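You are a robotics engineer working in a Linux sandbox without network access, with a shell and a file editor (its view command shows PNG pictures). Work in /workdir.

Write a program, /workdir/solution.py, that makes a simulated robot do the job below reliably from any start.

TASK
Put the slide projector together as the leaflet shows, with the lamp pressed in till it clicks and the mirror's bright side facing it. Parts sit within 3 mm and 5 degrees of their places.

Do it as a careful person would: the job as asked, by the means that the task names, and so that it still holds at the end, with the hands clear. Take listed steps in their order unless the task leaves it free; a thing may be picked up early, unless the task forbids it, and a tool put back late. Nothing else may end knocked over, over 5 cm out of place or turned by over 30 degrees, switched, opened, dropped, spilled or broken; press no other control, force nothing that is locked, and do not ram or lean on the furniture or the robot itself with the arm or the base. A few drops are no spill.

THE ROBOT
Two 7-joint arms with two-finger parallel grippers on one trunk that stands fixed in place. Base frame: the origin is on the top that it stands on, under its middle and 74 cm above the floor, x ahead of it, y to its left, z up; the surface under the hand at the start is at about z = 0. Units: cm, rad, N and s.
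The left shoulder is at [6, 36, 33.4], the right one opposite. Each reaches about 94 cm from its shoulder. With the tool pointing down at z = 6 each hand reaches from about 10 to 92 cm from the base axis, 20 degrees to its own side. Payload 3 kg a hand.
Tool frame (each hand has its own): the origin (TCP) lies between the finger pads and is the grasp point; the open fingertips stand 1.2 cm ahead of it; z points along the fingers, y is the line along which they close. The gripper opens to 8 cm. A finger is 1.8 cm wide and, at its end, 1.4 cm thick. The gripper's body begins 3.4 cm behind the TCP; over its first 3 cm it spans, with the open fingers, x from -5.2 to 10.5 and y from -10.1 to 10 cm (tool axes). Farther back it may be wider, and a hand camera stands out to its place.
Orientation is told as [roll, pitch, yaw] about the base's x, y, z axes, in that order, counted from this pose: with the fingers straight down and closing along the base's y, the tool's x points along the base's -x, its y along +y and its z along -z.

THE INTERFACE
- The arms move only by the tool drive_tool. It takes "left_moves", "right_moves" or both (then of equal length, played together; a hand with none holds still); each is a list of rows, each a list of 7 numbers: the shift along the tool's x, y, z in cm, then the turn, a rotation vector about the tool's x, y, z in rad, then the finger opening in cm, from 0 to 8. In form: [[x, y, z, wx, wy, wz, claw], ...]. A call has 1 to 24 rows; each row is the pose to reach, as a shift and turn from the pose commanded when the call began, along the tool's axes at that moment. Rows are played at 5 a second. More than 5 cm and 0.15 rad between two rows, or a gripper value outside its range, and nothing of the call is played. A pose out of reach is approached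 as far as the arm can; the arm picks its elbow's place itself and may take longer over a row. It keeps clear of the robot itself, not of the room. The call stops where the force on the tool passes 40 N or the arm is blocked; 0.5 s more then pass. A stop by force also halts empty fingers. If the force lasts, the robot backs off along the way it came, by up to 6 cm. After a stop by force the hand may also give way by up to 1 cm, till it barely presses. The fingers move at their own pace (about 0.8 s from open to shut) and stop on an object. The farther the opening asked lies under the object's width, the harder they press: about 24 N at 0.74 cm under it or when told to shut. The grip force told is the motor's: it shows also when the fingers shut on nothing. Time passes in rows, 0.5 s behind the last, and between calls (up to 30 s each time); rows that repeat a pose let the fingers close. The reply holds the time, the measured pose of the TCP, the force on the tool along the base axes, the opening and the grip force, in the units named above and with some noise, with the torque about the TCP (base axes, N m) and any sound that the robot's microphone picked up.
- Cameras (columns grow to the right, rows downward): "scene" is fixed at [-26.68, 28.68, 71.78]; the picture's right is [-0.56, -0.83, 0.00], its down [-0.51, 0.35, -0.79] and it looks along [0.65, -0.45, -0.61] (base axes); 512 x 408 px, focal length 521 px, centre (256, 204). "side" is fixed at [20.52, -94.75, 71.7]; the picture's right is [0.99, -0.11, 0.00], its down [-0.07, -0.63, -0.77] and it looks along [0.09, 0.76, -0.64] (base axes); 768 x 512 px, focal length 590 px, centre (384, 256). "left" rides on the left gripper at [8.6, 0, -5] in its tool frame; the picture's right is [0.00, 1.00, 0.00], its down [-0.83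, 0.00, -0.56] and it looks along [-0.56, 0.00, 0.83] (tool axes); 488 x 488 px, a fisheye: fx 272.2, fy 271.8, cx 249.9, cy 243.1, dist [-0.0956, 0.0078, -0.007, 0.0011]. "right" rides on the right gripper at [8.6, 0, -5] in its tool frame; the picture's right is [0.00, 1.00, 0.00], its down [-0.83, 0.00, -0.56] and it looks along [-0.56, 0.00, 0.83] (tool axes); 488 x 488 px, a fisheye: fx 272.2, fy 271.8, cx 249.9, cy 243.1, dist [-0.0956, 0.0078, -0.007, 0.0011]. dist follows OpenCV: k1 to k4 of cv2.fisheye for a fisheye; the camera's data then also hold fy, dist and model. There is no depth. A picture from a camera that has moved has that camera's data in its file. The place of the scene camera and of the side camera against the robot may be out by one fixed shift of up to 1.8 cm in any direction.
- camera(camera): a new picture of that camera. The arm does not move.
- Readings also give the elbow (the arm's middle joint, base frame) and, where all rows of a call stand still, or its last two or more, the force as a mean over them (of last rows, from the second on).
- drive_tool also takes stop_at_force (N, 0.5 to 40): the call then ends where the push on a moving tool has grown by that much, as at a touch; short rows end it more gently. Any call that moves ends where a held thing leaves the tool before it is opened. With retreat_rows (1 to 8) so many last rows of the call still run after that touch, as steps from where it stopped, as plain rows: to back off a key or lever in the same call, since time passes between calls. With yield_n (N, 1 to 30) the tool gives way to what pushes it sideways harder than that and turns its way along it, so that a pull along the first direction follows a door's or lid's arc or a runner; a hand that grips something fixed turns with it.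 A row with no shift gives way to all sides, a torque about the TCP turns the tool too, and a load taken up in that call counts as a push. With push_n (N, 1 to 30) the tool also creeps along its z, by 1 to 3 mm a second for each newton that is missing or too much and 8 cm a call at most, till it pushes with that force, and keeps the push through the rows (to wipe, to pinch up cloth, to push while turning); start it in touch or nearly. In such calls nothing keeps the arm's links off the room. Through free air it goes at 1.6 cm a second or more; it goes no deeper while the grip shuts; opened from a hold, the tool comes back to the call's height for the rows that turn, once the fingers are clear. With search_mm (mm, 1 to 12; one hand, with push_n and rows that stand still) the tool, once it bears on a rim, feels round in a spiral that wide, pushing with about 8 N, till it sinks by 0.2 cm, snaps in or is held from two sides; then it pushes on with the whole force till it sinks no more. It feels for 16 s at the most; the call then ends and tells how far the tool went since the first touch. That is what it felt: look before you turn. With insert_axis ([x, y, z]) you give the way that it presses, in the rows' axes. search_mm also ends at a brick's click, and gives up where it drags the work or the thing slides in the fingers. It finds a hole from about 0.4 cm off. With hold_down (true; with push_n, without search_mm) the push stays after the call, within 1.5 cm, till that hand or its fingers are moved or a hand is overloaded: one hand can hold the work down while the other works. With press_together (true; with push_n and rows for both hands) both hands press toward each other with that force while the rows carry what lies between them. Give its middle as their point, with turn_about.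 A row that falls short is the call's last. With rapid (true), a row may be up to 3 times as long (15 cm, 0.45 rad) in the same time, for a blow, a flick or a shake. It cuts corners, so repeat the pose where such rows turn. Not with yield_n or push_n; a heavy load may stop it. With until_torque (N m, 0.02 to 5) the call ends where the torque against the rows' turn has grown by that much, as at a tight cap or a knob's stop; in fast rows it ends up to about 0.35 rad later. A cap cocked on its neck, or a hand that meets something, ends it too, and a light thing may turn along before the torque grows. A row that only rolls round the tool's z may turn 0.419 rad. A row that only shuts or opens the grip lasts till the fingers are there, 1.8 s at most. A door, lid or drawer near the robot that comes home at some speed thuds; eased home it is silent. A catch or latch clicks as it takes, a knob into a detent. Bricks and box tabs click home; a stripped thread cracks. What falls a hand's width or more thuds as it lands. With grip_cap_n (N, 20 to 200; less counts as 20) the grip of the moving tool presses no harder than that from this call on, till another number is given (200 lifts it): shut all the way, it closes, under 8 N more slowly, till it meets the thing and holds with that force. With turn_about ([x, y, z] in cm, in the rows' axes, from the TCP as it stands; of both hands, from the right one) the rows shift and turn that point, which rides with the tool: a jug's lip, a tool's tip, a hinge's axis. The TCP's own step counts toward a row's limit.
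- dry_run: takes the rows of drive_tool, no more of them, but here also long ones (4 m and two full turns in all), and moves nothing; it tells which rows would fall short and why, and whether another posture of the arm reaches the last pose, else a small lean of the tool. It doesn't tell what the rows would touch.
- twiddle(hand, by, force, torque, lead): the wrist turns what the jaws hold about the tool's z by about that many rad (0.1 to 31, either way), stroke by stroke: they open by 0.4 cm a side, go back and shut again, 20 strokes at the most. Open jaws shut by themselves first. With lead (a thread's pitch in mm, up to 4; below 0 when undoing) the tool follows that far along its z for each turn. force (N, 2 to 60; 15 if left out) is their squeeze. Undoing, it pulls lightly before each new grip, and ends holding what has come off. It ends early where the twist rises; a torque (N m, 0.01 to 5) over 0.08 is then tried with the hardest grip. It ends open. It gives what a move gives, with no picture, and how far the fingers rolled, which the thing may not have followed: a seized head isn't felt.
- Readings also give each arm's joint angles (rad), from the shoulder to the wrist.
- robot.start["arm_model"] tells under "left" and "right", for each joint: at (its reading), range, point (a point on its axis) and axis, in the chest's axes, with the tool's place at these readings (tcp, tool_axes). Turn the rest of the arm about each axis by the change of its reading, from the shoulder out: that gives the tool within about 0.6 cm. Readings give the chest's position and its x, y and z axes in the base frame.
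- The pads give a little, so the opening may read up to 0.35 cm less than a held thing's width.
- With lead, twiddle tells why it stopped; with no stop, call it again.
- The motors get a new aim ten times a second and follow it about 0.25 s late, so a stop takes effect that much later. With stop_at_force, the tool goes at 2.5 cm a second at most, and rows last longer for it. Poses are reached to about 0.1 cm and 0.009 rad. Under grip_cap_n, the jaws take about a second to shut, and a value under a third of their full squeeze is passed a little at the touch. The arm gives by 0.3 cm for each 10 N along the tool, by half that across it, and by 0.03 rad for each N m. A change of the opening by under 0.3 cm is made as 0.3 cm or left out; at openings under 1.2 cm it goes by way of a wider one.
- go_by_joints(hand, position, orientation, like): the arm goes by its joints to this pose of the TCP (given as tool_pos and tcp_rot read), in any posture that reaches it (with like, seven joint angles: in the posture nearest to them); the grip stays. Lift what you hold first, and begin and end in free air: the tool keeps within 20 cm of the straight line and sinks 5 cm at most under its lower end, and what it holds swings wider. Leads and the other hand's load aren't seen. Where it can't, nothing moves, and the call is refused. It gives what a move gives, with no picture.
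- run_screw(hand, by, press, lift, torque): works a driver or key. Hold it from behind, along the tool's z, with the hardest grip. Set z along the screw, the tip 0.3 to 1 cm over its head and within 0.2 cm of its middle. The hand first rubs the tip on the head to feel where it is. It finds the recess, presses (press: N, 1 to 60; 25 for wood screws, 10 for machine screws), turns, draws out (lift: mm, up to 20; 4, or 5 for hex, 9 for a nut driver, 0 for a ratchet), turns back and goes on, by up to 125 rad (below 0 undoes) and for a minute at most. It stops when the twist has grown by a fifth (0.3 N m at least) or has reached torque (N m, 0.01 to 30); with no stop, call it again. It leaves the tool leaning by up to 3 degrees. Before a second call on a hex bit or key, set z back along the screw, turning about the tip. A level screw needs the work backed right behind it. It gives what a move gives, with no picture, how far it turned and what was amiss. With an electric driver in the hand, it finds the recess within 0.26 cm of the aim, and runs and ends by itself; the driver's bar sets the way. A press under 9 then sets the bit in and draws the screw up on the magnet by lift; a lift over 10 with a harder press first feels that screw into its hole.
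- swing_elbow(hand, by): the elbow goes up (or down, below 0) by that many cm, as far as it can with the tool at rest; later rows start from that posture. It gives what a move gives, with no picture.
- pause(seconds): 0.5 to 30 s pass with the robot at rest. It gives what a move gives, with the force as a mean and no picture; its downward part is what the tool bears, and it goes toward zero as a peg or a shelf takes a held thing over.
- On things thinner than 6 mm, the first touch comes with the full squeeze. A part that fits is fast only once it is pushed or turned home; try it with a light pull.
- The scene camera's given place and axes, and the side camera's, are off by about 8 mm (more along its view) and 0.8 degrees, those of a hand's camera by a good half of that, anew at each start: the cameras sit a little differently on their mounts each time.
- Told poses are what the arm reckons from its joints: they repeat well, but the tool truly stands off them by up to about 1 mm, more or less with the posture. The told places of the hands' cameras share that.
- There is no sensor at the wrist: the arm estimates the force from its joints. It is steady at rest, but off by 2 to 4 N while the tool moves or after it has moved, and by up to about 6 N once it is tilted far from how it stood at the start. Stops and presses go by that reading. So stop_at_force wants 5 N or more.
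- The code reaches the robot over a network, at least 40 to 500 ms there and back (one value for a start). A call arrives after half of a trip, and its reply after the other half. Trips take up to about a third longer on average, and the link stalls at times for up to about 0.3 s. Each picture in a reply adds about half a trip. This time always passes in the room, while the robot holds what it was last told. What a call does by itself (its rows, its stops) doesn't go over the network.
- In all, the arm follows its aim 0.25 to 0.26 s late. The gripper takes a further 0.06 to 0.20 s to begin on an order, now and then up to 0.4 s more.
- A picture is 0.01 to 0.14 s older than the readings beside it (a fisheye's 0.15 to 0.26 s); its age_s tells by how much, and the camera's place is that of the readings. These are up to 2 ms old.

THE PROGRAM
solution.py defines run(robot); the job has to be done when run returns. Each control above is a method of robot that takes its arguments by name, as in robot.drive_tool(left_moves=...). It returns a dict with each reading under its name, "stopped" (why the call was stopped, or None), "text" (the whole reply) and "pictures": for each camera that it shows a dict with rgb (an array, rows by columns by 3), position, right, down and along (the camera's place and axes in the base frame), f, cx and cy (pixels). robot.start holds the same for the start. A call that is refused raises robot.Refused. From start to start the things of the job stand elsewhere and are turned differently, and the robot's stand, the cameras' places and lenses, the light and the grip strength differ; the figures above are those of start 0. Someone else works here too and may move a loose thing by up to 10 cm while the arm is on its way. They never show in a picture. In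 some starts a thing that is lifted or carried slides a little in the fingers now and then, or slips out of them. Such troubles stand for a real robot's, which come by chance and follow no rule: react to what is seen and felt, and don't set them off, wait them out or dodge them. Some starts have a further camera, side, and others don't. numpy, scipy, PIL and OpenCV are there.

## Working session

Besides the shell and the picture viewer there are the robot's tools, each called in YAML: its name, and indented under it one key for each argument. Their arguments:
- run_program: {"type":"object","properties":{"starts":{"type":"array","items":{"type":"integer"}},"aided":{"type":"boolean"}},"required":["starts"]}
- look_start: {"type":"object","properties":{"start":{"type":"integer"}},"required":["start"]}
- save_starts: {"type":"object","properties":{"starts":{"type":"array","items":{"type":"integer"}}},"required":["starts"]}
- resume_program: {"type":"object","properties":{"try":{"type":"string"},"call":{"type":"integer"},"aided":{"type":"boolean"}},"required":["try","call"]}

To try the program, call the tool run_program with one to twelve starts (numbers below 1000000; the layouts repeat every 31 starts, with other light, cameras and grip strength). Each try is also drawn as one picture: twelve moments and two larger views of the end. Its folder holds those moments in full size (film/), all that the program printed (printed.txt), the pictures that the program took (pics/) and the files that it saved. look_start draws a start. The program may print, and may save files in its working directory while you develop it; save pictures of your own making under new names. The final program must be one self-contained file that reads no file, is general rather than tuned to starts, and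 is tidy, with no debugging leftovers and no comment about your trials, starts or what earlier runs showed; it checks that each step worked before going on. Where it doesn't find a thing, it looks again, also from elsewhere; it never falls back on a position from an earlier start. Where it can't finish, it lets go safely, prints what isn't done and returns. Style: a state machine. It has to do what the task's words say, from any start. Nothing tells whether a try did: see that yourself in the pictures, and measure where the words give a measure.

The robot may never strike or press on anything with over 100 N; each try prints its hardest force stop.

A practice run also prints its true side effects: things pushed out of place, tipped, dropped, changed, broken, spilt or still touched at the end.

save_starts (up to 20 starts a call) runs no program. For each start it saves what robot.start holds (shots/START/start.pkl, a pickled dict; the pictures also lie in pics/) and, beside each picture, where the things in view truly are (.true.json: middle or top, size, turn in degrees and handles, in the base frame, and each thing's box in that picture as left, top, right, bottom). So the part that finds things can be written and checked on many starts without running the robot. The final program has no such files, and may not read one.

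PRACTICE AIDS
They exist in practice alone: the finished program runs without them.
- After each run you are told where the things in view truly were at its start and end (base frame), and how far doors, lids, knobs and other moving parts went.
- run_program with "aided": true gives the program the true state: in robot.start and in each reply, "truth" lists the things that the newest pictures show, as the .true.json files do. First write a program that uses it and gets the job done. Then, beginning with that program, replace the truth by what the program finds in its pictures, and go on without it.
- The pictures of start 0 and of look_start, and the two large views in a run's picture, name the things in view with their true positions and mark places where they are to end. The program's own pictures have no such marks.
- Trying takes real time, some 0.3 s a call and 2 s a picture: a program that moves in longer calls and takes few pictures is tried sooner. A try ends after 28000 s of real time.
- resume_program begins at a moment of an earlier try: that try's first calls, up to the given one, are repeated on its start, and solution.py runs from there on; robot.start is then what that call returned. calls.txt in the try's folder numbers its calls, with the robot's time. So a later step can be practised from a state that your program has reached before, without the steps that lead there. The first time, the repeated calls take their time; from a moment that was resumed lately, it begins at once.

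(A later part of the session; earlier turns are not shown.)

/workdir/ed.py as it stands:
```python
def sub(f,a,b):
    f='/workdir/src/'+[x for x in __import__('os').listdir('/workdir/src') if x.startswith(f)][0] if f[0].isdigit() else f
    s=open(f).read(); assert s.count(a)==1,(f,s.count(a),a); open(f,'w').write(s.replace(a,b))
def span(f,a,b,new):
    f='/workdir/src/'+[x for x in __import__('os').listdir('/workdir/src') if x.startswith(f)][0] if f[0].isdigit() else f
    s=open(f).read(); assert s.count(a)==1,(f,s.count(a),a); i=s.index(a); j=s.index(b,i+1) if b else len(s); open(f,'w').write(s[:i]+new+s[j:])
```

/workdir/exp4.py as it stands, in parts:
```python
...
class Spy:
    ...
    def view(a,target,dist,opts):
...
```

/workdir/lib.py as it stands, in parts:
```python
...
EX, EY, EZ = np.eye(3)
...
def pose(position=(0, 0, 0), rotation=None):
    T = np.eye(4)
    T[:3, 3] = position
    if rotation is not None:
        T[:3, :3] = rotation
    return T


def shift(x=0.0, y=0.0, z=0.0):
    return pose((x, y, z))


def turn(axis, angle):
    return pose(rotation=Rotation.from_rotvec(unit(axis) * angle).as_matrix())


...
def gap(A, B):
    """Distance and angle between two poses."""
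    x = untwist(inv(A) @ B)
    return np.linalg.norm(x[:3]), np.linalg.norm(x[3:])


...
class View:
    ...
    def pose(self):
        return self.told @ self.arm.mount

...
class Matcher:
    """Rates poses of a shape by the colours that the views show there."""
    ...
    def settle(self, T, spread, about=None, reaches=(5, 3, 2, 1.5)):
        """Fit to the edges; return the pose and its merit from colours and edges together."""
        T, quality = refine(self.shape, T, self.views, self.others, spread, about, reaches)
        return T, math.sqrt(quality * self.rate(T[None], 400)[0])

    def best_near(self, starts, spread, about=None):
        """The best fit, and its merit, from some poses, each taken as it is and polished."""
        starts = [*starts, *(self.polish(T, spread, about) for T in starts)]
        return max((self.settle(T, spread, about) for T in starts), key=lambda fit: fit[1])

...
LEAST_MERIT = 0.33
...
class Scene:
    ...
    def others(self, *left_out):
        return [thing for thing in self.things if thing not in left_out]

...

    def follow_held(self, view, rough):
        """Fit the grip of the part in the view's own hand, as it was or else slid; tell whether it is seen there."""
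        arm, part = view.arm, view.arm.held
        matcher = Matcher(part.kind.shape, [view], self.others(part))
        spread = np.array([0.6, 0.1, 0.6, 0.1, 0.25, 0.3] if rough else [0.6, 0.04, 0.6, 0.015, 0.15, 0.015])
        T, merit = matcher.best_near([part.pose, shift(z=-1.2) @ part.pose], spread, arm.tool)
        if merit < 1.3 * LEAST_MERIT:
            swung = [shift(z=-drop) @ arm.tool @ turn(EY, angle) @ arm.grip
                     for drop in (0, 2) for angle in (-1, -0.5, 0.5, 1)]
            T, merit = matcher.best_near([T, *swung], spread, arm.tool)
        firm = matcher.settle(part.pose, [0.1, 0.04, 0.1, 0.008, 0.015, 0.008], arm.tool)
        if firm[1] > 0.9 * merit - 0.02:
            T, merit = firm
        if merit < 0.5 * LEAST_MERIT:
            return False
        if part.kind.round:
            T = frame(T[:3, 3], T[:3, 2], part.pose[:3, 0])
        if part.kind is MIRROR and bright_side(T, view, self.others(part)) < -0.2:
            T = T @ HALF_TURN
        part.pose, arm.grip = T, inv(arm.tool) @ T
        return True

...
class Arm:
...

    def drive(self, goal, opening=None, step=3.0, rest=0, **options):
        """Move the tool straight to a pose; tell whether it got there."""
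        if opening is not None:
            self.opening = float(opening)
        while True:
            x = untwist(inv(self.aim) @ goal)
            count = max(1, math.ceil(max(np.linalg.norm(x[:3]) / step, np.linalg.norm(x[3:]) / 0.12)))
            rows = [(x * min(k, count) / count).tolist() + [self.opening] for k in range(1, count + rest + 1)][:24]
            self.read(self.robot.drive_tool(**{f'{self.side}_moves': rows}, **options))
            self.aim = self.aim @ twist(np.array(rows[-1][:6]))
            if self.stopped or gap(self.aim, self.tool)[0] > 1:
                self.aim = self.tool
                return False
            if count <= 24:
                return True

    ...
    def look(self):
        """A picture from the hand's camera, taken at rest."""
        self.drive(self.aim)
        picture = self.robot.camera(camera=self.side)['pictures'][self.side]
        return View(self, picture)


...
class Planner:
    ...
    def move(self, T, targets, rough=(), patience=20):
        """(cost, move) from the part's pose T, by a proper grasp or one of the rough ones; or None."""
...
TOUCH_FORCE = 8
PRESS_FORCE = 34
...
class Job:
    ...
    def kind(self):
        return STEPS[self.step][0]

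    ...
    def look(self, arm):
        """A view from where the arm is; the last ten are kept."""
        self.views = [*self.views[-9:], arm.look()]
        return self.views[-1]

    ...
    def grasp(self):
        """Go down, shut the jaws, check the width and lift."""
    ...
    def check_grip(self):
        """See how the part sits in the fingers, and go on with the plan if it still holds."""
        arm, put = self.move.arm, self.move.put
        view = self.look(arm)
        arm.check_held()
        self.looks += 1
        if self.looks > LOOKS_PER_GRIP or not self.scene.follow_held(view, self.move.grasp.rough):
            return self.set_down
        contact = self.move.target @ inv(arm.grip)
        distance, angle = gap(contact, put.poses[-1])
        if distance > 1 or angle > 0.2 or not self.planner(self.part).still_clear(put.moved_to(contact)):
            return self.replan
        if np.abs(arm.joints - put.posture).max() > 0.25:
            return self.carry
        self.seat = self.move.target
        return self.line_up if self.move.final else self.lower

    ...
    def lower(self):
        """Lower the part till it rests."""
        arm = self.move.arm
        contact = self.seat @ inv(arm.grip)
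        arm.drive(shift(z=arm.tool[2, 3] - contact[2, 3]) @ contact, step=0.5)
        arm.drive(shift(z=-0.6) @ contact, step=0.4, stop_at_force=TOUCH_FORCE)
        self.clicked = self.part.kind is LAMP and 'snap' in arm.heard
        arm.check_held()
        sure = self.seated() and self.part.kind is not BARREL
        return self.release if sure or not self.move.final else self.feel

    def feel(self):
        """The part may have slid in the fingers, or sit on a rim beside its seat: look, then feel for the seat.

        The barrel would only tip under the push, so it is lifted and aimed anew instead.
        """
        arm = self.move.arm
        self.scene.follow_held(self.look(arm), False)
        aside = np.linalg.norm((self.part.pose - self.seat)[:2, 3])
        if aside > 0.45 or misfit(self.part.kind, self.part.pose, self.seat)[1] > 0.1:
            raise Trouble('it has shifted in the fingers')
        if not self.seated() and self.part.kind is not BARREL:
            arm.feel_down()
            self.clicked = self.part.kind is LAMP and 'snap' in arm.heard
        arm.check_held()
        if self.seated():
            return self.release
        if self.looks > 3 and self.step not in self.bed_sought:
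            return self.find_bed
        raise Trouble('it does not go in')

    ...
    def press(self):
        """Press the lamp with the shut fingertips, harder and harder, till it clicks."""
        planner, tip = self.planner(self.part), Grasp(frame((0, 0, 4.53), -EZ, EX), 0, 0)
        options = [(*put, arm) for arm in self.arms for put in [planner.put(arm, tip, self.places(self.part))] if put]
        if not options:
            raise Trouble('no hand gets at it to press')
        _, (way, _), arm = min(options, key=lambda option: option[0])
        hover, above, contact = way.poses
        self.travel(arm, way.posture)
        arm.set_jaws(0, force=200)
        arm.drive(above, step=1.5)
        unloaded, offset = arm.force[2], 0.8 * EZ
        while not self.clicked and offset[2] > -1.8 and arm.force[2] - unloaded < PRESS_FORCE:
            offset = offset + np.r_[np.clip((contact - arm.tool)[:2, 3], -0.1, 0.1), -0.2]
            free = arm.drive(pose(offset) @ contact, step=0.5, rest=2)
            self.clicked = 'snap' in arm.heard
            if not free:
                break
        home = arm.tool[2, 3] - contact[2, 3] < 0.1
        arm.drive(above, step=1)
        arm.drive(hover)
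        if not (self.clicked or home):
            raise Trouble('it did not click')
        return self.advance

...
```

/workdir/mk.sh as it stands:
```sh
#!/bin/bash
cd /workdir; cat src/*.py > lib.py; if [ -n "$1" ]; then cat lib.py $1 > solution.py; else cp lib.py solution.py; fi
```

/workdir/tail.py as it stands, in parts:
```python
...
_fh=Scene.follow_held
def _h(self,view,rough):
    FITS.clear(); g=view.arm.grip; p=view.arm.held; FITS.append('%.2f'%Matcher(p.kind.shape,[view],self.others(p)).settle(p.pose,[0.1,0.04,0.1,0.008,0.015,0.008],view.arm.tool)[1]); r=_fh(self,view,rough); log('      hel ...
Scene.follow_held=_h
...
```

```bash
cd /workdir && cat > /tmp/e.py <<'E'
import sys; sys.path.insert(0,'/workdir')
from ed import *
sub('30','''    def drive(self, goal, opening=None, step=3.0, rest=0, **options):
        """Move the tool straight to a pose; tell whether it got there."""''','''    def drive(self, goal, opening=None, step=3.0, rest=0, give=1.0, **options):
        """Move the tool straight to a pose; tell whether it got there, within the give allowed."""''')
sub('30','''            if self.stopped or gap(self.aim, self.tool)[0] > 1:''','''            if self.stopped or gap(self.aim, self.tool)[0] > give:''')
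span('40','        unloaded, offset =','        home =','''        unloaded, offset, free = arm.force[2], 0.8 * EZ, True
        while free and not self.clicked and offset[2] > -3 and arm.force[2] - unloaded < PRESS_FORCE:
            offset = offset + np.r_[np.clip((contact - arm.tool)[:2, 3], -0.1, 0.1), -0.2]
            free = arm.drive(pose(offset) @ contact, step=0.5, rest=2, give=4)
            self.clicked = 'snap' in arm.heard
''')
sub('40','''        arm.drive(shift(z=-0.6) @ contact, step=0.4, stop_at_force=TOUCH_FORCE)
''','''        if arm.drive(shift(z=3) @ contact, step=0.45, stop_at_force=TOUCH_FORCE):
            arm.drive(shift(z=-0.6) @ contact, step=0.2, stop_at_force=TOUCH_FORCE)
''')
span('28','    def follow_held(','        if merit < 0.5','''    def follow_held(self, view, rough, known):
        """Fit the grip of the part in the view's own hand, as it was or else slid; tell whether it is seen there.

        A grip that is known from earlier views is only changed if the part has slid.
        """
        arm, part = view.arm, view.arm.held
        matcher = Matcher(part.kind.shape, [view], self.others(part))
        spread = np.array([0.6, 0.1, 0.6, 0.1, 0.25, 0.3] if rough else [0.6, 0.04, 0.6, 0.015, 0.15, 0.015])
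        T, merit = matcher.best_near([part.pose, shift(z=-1.2) @ part.pose], spread, arm.tool)
        if merit < 1.3 * LEAST_MERIT:
            swung = matcher.best_near([shift(z=-drop) @ arm.tool @ turn(EY, angle) @ arm.grip
                                       for drop in (0, 2) for angle in (-1, -0.5, 0.5, 1)], spread, arm.tool)
            if swung[1] > max(LEAST_MERIT, 1.15 * merit):
                T, merit = swung
        firm = matcher.settle(part.pose, [0.1, 0.04, 0.1, 0.008, 0.015, 0.008], arm.tool)
        if firm[1] > 0.9 * merit - 0.02:
            T, merit = part.pose if known else firm[0], firm[1]
''')
sub('40','follow_held(view, self.move.grasp.rough)','follow_held(view, self.move.grasp.rough, self.looks > 2)')
sub('40','follow_held(self.look(arm), False)','follow_held(self.look(arm), rough=False, known=True)')
sub('/workdir/tail.py','def _h(self,view,rough):','def _h(self,view,rough,known):')
sub('/workdir/tail.py','_fh(self,view,rough)','_fh(self,view,rough,known)')
E
python /tmp/e.py && ./mk.sh tail.py && python -c "import solution" && rm -f log.txt
```

```text
(no output)
```

run_program:
  starts: [24,25,26,27,28,29,51,53]
  aided: true

```text
start 24: the program ran to its end; ended at 520 s after 279 calls; force stops 0; side effects: none; picture: runs/028_start24/film.png
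truly, at the start (base frame, cm): lamp mirror middle [41.7, 16.2, 4.3], turned -95.0 degrees; condenser lens middle [41.0, 8.2, 4.3], turned -95.0 degrees; heat filter middle [32.7, 16.9, 4.3], turned -95.0 degrees; condenser lens middle [32.1, 9.0, 4.3], turned -95.0 degrees; slide carrier middle [23.1, 9.7, 4.3], turned -95.0 degrees; lens barrel middle [23.8, -48.6, 2.9], turned -99.0 degrees; lamp hood middle [45.0, -44.5, 5.8], turned -157.0 degrees; projector lamp middle [23.4, 14.0, 2.1], turned -24.0 degrees; projector leaflet middle [60.2, -15.0, 13.3], turned -90.0 degrees; projector bed middle [33.7, -15.0, 2.9], turned -90.0 degrees; projector hood board middle [33.5, -43.3, 1.7], turned -89.0 degrees; projector glass board middle [32.4, 12.9, 1.1], turned -95.0 degrees
truly, at the end (base frame, cm): lamp mirror middle [33.7, -2.8, 5.9], turned -90.0 degrees; condenser lens middle [33.7, -10.2, 5.9], turned -90.0 degrees; heat filter middle [33.8, -13.7, 5.9], turned -90.0 degrees; condenser lens middle [33.7, -17.2, 5.9], turned -90.0 degrees; slide carrier middle [33.7, -21.2, 5.9], turned -90.0 degrees; lens barrel middle [33.7, -26.9, 5.4], turned -90.0 degrees; lamp hood middle [33.8, -10.1, 7.5], turned -90.0 degrees; projector lamp middle [33.7, -6.4, 5.8], turned 17.0 degrees
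lamp: fitted
mirror: fitted
condenser: fitted
condenser: fitted
heat filter: fitted
hood: fitted
slide carrier: fitted
lens barrel: fitted
The projector is assembled.

start 25: the program ran to its end; ended at 657 s after 360 calls; force stops 0; side effects: none; picture: runs/028_start25/film.png
truly, at the start (base frame, cm): lamp mirror middle [41.1, 5.9, 4.3], turned -92.0 degrees; condenser lens middle [40.8, -2.1, 4.3], turned -92.0 degrees; heat filter middle [32.1, 6.2, 4.3], turned -92.0 degrees; condenser lens middle [31.8, -1.8, 4.3], turned -92.0 degrees; slide carrier middle [22.8, -1.5, 4.3], turned -92.0 degrees; lens barrel middle [16.7, -47.4, 2.6], turned -68.0 degrees; lamp hood middle [42.2, -58.5, 5.8], turned -76.0 degrees; projector lamp middle [18.4, 14.9, 1.3], turned 126.0 degrees; projector hood board middle [30.9, -55.4, 1.7], turned -81.0 degrees; projector bed middle [33.7, -25.0, 2.9], turned -90.0 degrees; projector leaflet middle [60.8, -26.1, 13.3], turned -88.0 degrees; projector glass board middle [31.9, 2.2, 1.1], turned -92.0 degrees
truly, at the end (base frame, cm): lamp mirror middle [33.7, -12.8, 5.9], turned -90.0 degrees; condenser lens middle [33.7, -20.2, 5.9], turned -90.0 degrees; heat filter middle [33.7, -23.7, 5.9], turned -90.0 degrees; condenser lens middle [33.7, -27.2, 5.9], turned -90.0 degrees; slide carrier middle [22.8, -1.5, 4.3], turned -92.0 degrees; lens barrel middle [16.6, -47.2, 2.5], turned -68.0 degrees; lamp hood middle [52.4, -62.8, 3.5], turned -100.0 degrees; projector lamp middle [33.7, -16.4, 5.8], turned -84.0 degrees
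lamp: fitted
mirror: fitted
condenser: fitted
condenser: fitted
heat filter: fitted
hood: the lift was stopped
hood: it has slipped out of the fingers
hood: the jaws missed it
hood: the jaws missed it
hood: the jaws missed it
hood: the jaws missed it
hood: the jaws missed it
hood: the jaws missed it
hood: the jaws missed it
hood: the jaws missed it
hood: the jaws missed it
hood: the jaws missed it
hood: the jaws missed it
hood: the jaws missed it
hood: the jaws missed it
hood: the jaws missed it
Not done: hood, slide carrier, lens barrel

start 26: the program ran to its end; ended at 627 s after 346 calls; force stops 0; side effects: none; picture: runs/028_start26/film.png
truly, at the start (base frame, cm): lamp mirror middle [42.2, 6.4, 4.3], turned -93.0 degrees; condenser lens middle [41.8, -1.6, 4.3], turned -93.0 degrees; heat filter middle [33.2, 6.8, 4.3], turned -93.0 degrees; condenser lens middle [32.8, -1.1, 4.3], turned -93.0 degrees; slide carrier middle [23.8, -0.7, 4.3], turned -93.0 degrees; lens barrel middle [23.3, -44.9, 2.9], turned -10.0 degrees; lamp hood middle [23.0, -62.2, 5.7], turned -169.0 degrees; projector lamp middle [19.4, 10.7, 2.1], turned -134.0 degrees; projector leaflet middle [61.6, -24.4, 13.3], turned -90.0 degrees; projector glass board middle [33.0, 2.9, 1.1], turned -93.0 degrees; projector hood board middle [32.4, -52.7, 1.7], turned -90.0 degrees; projector bed middle [33.7, -25.0, 2.9], turned -90.0 degrees
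truly, at the end (base frame, cm): lamp mirror middle [33.7, -12.8, 5.9], turned -90.0 degrees; condenser lens middle [33.7, -20.2, 5.9], turned -90.0 degrees; heat filter middle [33.6, -23.7, 5.9], turned -90.0 degrees; condenser lens middle [33.6, -27.2, 5.9], turned -90.0 degrees; slide carrier middle [33.7, -31.2, 5.9], turned -90.0 degrees; lens barrel middle [33.7, -36.9, 5.4], turned -90.0 degrees; lamp hood middle [33.7, -20.1, 7.5], turned -90.0 degrees; projector lamp middle [33.7, -16.4, 5.8], turned 66.0 degrees
truly, parts that move: record player platter turns from 0 (shut) to 360 (open) degrees: -0 at the start, -0 to -0 on the way, -0 at the end
lamp: fitted
mirror: fitted
condenser: fitted
condenser: fitted
heat filter: fitted
hood: fitted
slide carrier: fitted
lens barrel: the arm does not reach that grasp
lens barrel: fitted
The projector is assembled.

start 27: the program ran to its end; ended at 1386 s after 686 calls; force stops 1, the hardest at 40 N; side effects: none; picture: runs/028_start27/film.png
truly, at the start (base frame, cm): lamp mirror middle [41.3, 6.4, 4.3], turned -93.0 degrees; condenser lens middle [40.8, -1.6, 4.3], turned -93.0 degrees; heat filter middle [32.3, 6.9, 4.3], turned -93.0 degrees; condenser lens middle [31.9, -1.1, 4.3], turned -93.0 degrees; slide carrier middle [22.9, -0.5, 4.3], turned -93.0 degrees; lens barrel middle [17.6, -44.7, 2.7], turned 122.0 degrees; lamp hood middle [20.9, -61.0, 5.8], turned -7.0 degrees; projector lamp middle [46.2, -21.1, 1.3], turned -2.0 degrees; projector leaflet middle [60.2, -25.0, 13.3], turned -90.0 degrees; projector bed middle [33.7, -25.0, 2.9], turned -90.0 degrees; projector hood board middle [31.2, -56.0, 1.7], turned -101.0 degrees; projector glass board middle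 [32.1, 2.9, 1.1], turned -93.0 degrees
truly, at the end (base frame, cm): lamp mirror middle [33.7, -12.8, 5.9], turned -90.0 degrees; condenser lens middle [33.7, -20.2, 5.9], turned -90.0 degrees; heat filter middle [33.7, -23.7, 5.9], turned -90.0 degrees; condenser lens middle [33.7, -27.2, 5.9], turned -90.0 degrees; slide carrier middle [33.7, -31.2, 5.9], turned -90.0 degrees; lens barrel middle [33.7, -36.9, 5.4], turned -91.0 degrees; lamp hood middle [33.8, -20.1, 7.5], turned -90.0 degrees; projector lamp middle [33.7, -16.4, 5.8], turned 26.0 degrees
truly, parts that move: record player platter turns from 0 (shut) to 360 (open) degrees: -0 at the start, -0 to -0 on the way, -0 at the end; record player stylus lift slides from 0 (shut) to 6 (open) mm: 0 at the start, 0 to 0 on the way, 0 at the end
lamp: it hung badly and was laid down
lamp: it hung badly and was laid down
lamp: it is no longer where it was
lamp: it is no longer where it was
lamp: fitted
mirror: it lies otherwise than planned for
mirror: fitted
condenser: fitted
condenser: fitted
heat filter: fitted
hood: the right arm finds no clear way
hood: fitted
slide carrier: fitted
lens barrel: the lift was stopped
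lens barrel: it hung badly and was laid down
lens barrel: it hung badly and was laid down
lens barrel: it is no longer where it was
lens barrel: it does not go in
lens barrel: it does not go in
lens barrel: it has shifted in the fingers
lens barrel: it does not go in
lens barrel: it does not go in
lens barrel: it does not go in
lens barrel: it does not go in
lens barrel: it hung badly and was laid down
lens barrel: the lift was stopped
lens barrel: it does not go in
lens barrel: it does not go in
lens barrel: fitted
The projector is assembled.

start 28: the program ran to its end; ended at 531 s after 307 calls; force stops 0; side effects: none; picture: runs/028_start28/film.png
truly, at the start (base frame, cm): lamp mirror middle [41.1, 17.3, 4.3], turned -89.0 degrees; condenser lens middle [41.2, 9.3, 4.3], turned -89.0 degrees; heat filter middle [32.1, 17.1, 4.3], turned -89.0 degrees; condenser lens middle [32.2, 9.1, 4.3], turned -89.0 degrees; slide carrier middle [23.2, 8.9, 4.3], turned -89.0 degrees; lens barrel middle [23.7, -52.5, 2.9], turned 105.0 degrees; lamp hood middle [42.8, -45.1, 5.8], turned 1.0 degrees; projector lamp middle [43.6, -9.1, 1.3], turned -15.0 degrees; projector leaflet middle [60.5, -16.4, 13.3], turned -90.0 degrees; projector bed middle [33.7, -15.0, 2.9], turned -90.0 degrees; projector hood board middle [33.1, -43.6, 1.7], turned -85.0 degrees; projector glass board middle [32.2, 13.1, 1.1], turned -89.0 degrees
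truly, at the end (base frame, cm): lamp mirror middle [33.6, -2.7, 5.9], turned -91.0 degrees; condenser lens middle [33.5, -10.0, 5.9], turned -91.0 degrees; heat filter middle [33.5, -13.5, 5.9], turned -91.0 degrees; condenser lens middle [33.4, -17.0, 5.9], turned -91.0 degrees; slide carrier middle [33.4, -21.0, 5.9], turned -91.0 degrees; lens barrel middle [33.2, -26.7, 5.4], turned -91.0 degrees; lamp hood middle [33.6, -9.9, 7.5], turned -91.0 degrees; projector lamp middle [33.5, -6.2, 5.8], turned 161.0 degrees
truly, parts that move: record player platter turns from 0 (shut) to 360 (open) degrees: -0 at the start, -0 to -0 on the way, -0 at the end
lamp: the hand met something on its way down
lamp: it is no longer where it was
lamp: fitted
mirror: fitted
condenser: fitted
condenser: fitted
heat filter: fitted
hood: fitted
slide carrier: fitted
lens barrel: fitted
The projector is assembled.

start 29: the program ran to its end; ended at 533 s after 300 calls; force stops 0; side effects: none; picture: runs/028_start29/film.png
truly, at the start (base frame, cm): lamp mirror middle [42.7, 16.5, 4.3], turned -90.0 degrees; condenser lens middle [42.7, 8.5, 4.3], turned -90.0 degrees; heat filter middle [33.7, 16.5, 4.3], turned -90.0 degrees; condenser lens middle [33.7, 8.5, 4.3], turned -90.0 degrees; slide carrier middle [24.7, 8.5, 4.3], turned -90.0 degrees; lens barrel middle [16.6, -24.3, 2.1], turned -51.0 degrees; lamp hood middle [39.4, -56.0, 5.8], turned -64.0 degrees; projector lamp middle [40.6, 23.6, 1.4], turned 159.0 degrees; projector leaflet middle [60.9, -17.7, 13.3], turned -91.0 degrees; projector bed middle [33.7, -15.0, 2.9], turned -90.0 degrees; projector hood board middle [31.8, -47.0, 1.7], turned -94.0 degrees
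truly, at the end (base frame, cm): lamp mirror middle [33.7, -2.8, 5.9], turned -90.0 degrees; condenser lens middle [33.7, -10.2, 5.9], turned -90.0 degrees; heat filter middle [33.7, -13.7, 5.9], turned -90.0 degrees; condenser lens middle [33.7, -17.2, 5.9], turned -90.0 degrees; slide carrier middle [33.7, -21.2, 5.9], turned -90.0 degrees; lens barrel middle [33.7, -26.9, 5.4], turned -90.0 degrees; lamp hood middle [33.7, -10.2, 7.5], turned -90.0 degrees; projector lamp middle [33.7, -6.4, 5.8], turned 4.0 degrees
truly, parts that move: record player platter turns from 0 (shut) to 360 (open) degrees: -0 at the start, -0 to -0 on the way, -0 at the end
lamp: fitted
mirror: fitted
condenser: fitted
condenser: fitted
heat filter: fitted
hood: fitted
slide carrier: fitted
lens barrel: fitted
The projector is assembled.

start 51: the program ran to its end; ended at 638 s after 375 calls; force stops 0; side effects: none; picture: runs/028_start51/film.png
truly, at the start (base frame, cm): lamp mirror middle [41.5, 5.8, 4.3], turned -96.0 degrees; condenser lens middle [40.7, -2.2, 4.3], turned -96.0 degrees; heat filter middle [32.6, 6.7, 4.3], turned -96.0 degrees; condenser lens middle [31.8, -1.3, 4.3], turned -96.0 degrees; slide carrier middle [22.8, -0.4, 4.3], turned -96.0 degrees; lens barrel middle [18.7, -18.0, 2.1], turned 28.0 degrees; lamp hood middle [32.3, -64.2, 5.7], turned 4.0 degrees; projector lamp middle [15.6, 17.4, 1.3], turned -70.0 degrees; projector hood board middle [33.5, -53.0, 1.7], turned -87.0 degrees; projector bed middle [33.7, -25.0, 2.9], turned -90.0 degrees; projector glass board middle [32.2, 2.7, 1.1], turned -96.0 degrees; projector leaflet middle [61.3, -26.6, 13.3], turned -89.0 degrees
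truly, at the end (base frame, cm): lamp mirror middle [33.6, -12.8, 5.9], turned -90.0 degrees; condenser lens middle [33.7, -20.2, 5.9], turned -90.0 degrees; heat filter middle [33.6, -23.7, 5.9], turned -90.0 degrees; condenser lens middle [33.7, -27.2, 5.9], turned -90.0 degrees; slide carrier middle [33.7, -31.2, 5.9], turned -90.0 degrees; lens barrel middle [33.6, -36.9, 5.4], turned -90.0 degrees; lamp hood middle [33.6, -20.1, 7.5], turned -90.0 degrees; projector lamp middle [33.7, -16.4, 5.8], turned 141.0 degrees
truly, parts that move: record player platter turns from 0 (shut) to 360 (open) degrees: -0 at the start, -0 to -0 on the way, -0 at the end
lamp: fitted
mirror: fitted
condenser: fitted
condenser: fitted
heat filter: fitted
hood: the hand met something on its way down
hood: the hand met something on its way down
hood: fitted
slide carrier: fitted
lens barrel: it does not go in
lens barrel: it does not go in
lens barrel: it does not go in
lens barrel: it does not go in
lens barrel: it does not go in
lens barrel: fitted
The projector is assembled.

start 53: the program ran to its end; ended at 718 s after 390 calls; force stops 0; side effects: none; picture: runs/028_start53/film.png
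truly, at the start (base frame, cm): lamp mirror middle [41.1, 10.9, 4.3], turned -100.0 degrees; condenser lens middle [39.8, 3.0, 4.3], turned -100.0 degrees; heat filter middle [32.2, 12.4, 4.3], turned -100.0 degrees; condenser lens middle [30.9, 4.5, 4.3], turned -100.0 degrees; slide carrier middle [22.0, 6.0, 4.3], turned -100.0 degrees; lens barrel middle [19.3, -44.9, 2.9], turned 70.0 degrees; lamp hood middle [41.2, -51.1, 5.8], turned -174.0 degrees; projector lamp middle [24.2, -9.5, 1.3], turned -122.0 degrees; projector leaflet middle [60.8, -19.1, 13.3], turned -92.0 degrees; projector hood board middle [31.4, -52.1, 1.7], turned -96.0 degrees; projector bed middle [33.7, -20.0, 2.9], turned -90.0 degrees; record player platter middle [98.5, 31.0, 12.7], turned to -0.0 degrees (shut 0.0, open 360.0); projector glass board middle [31.6, 8.4, 1.1], turned -100.0 degrees
truly, at the end (base frame, cm): lamp mirror middle [33.7, -7.8, 5.9], turned -90.0 degrees; condenser lens middle [33.7, -15.2, 5.9], turned -90.0 degrees; heat filter middle [33.6, -18.7, 5.9], turned -90.0 degrees; condenser lens middle [33.6, -22.2, 5.9], turned -90.0 degrees; slide carrier middle [33.7, -26.2, 5.9], turned -90.0 degrees; lens barrel middle [33.7, -31.9, 5.4], turned -90.0 degrees; lamp hood middle [33.7, -15.0, 7.5], turned -90.0 degrees; projector lamp middle [33.7, -11.4, 5.8], turned -4.0 degrees
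truly, parts that move: record player platter turns from 0 (shut) to 360 (open) degrees: -0 at the start, -0 to -0 on the way, -0 at the end
lamp: fitted
mirror: fitted
condenser: fitted
condenser: fitted
heat filter: fitted
hood: fitted
slide carrier: fitted
lens barrel: it does not go in
lens barrel: it does not go in
lens barrel: it has shifted in the fingers
lens barrel: it does not go in
lens barrel: it does not go in
lens barrel: fitted
The projector is assembled.
```

```bash
cd /workdir; ls; wc -l src/*.py; ls runs | tail -20
```

```text
ba.py
base.py
c1.py
c2.py
c3.py
c4.py
c5.py
c6.py
c7.py
cal0_left.npy
cal0_left2.npy
cal0_right.npy
cam.py
data.py
dev.py
e1.npy
e1.py
e1.txt
e2.py
e3.py
e4.py
e5.py
e6.py
e7.py
e8.py
e9.py
ed.py
exp1.py
exp2.py
exp3.py
exp4.py
exp5.py
expbase.py
fit.pkl
fitlab.py
kin0.py
lay.pkl
lay.py
lg.sh
lib.py
ls_true.py
mk.sh
mounts.pkl
o0.txt
o1.txt
p1.py
p2.py
p3.py
p4.py
p5.py
pics
probe.py
probe_rows.pkl
r1.py
rp.py
runs
sheet.py
shots
solution.py
src
src_old1
src_old2
src_old3
st.py
st2.py
start0
sts.py
sv.py
t1.py
t10.py
t11.py
t12.py
t2.py
t3.py
t4.py
t5.py
t6.py
t7.py
t8.py
t9.py
tail.py
tail_fake.py
tail_x.py
tints.pkl
tints2.pkl
tk.py
top.py
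tp.py
view
xs.py
  169 src/00_head.py
  122 src/10_kin.py
  360 src/20_vision.py
  193 src/25_things.py
  138 src/28_scene.py
  273 src/30_arm.py
  144 src/35_plan.py
  462 src/40_job.py
 1861 total
026_start16
026_start19
026_start6
026_start8
027_start12
027_start15
027_start17
027_start18
027_start20
027_start21
027_start22
027_start23
028_start24
028_start25
028_start26
028_start27
028_start28
028_start29
028_start51
028_start53
```

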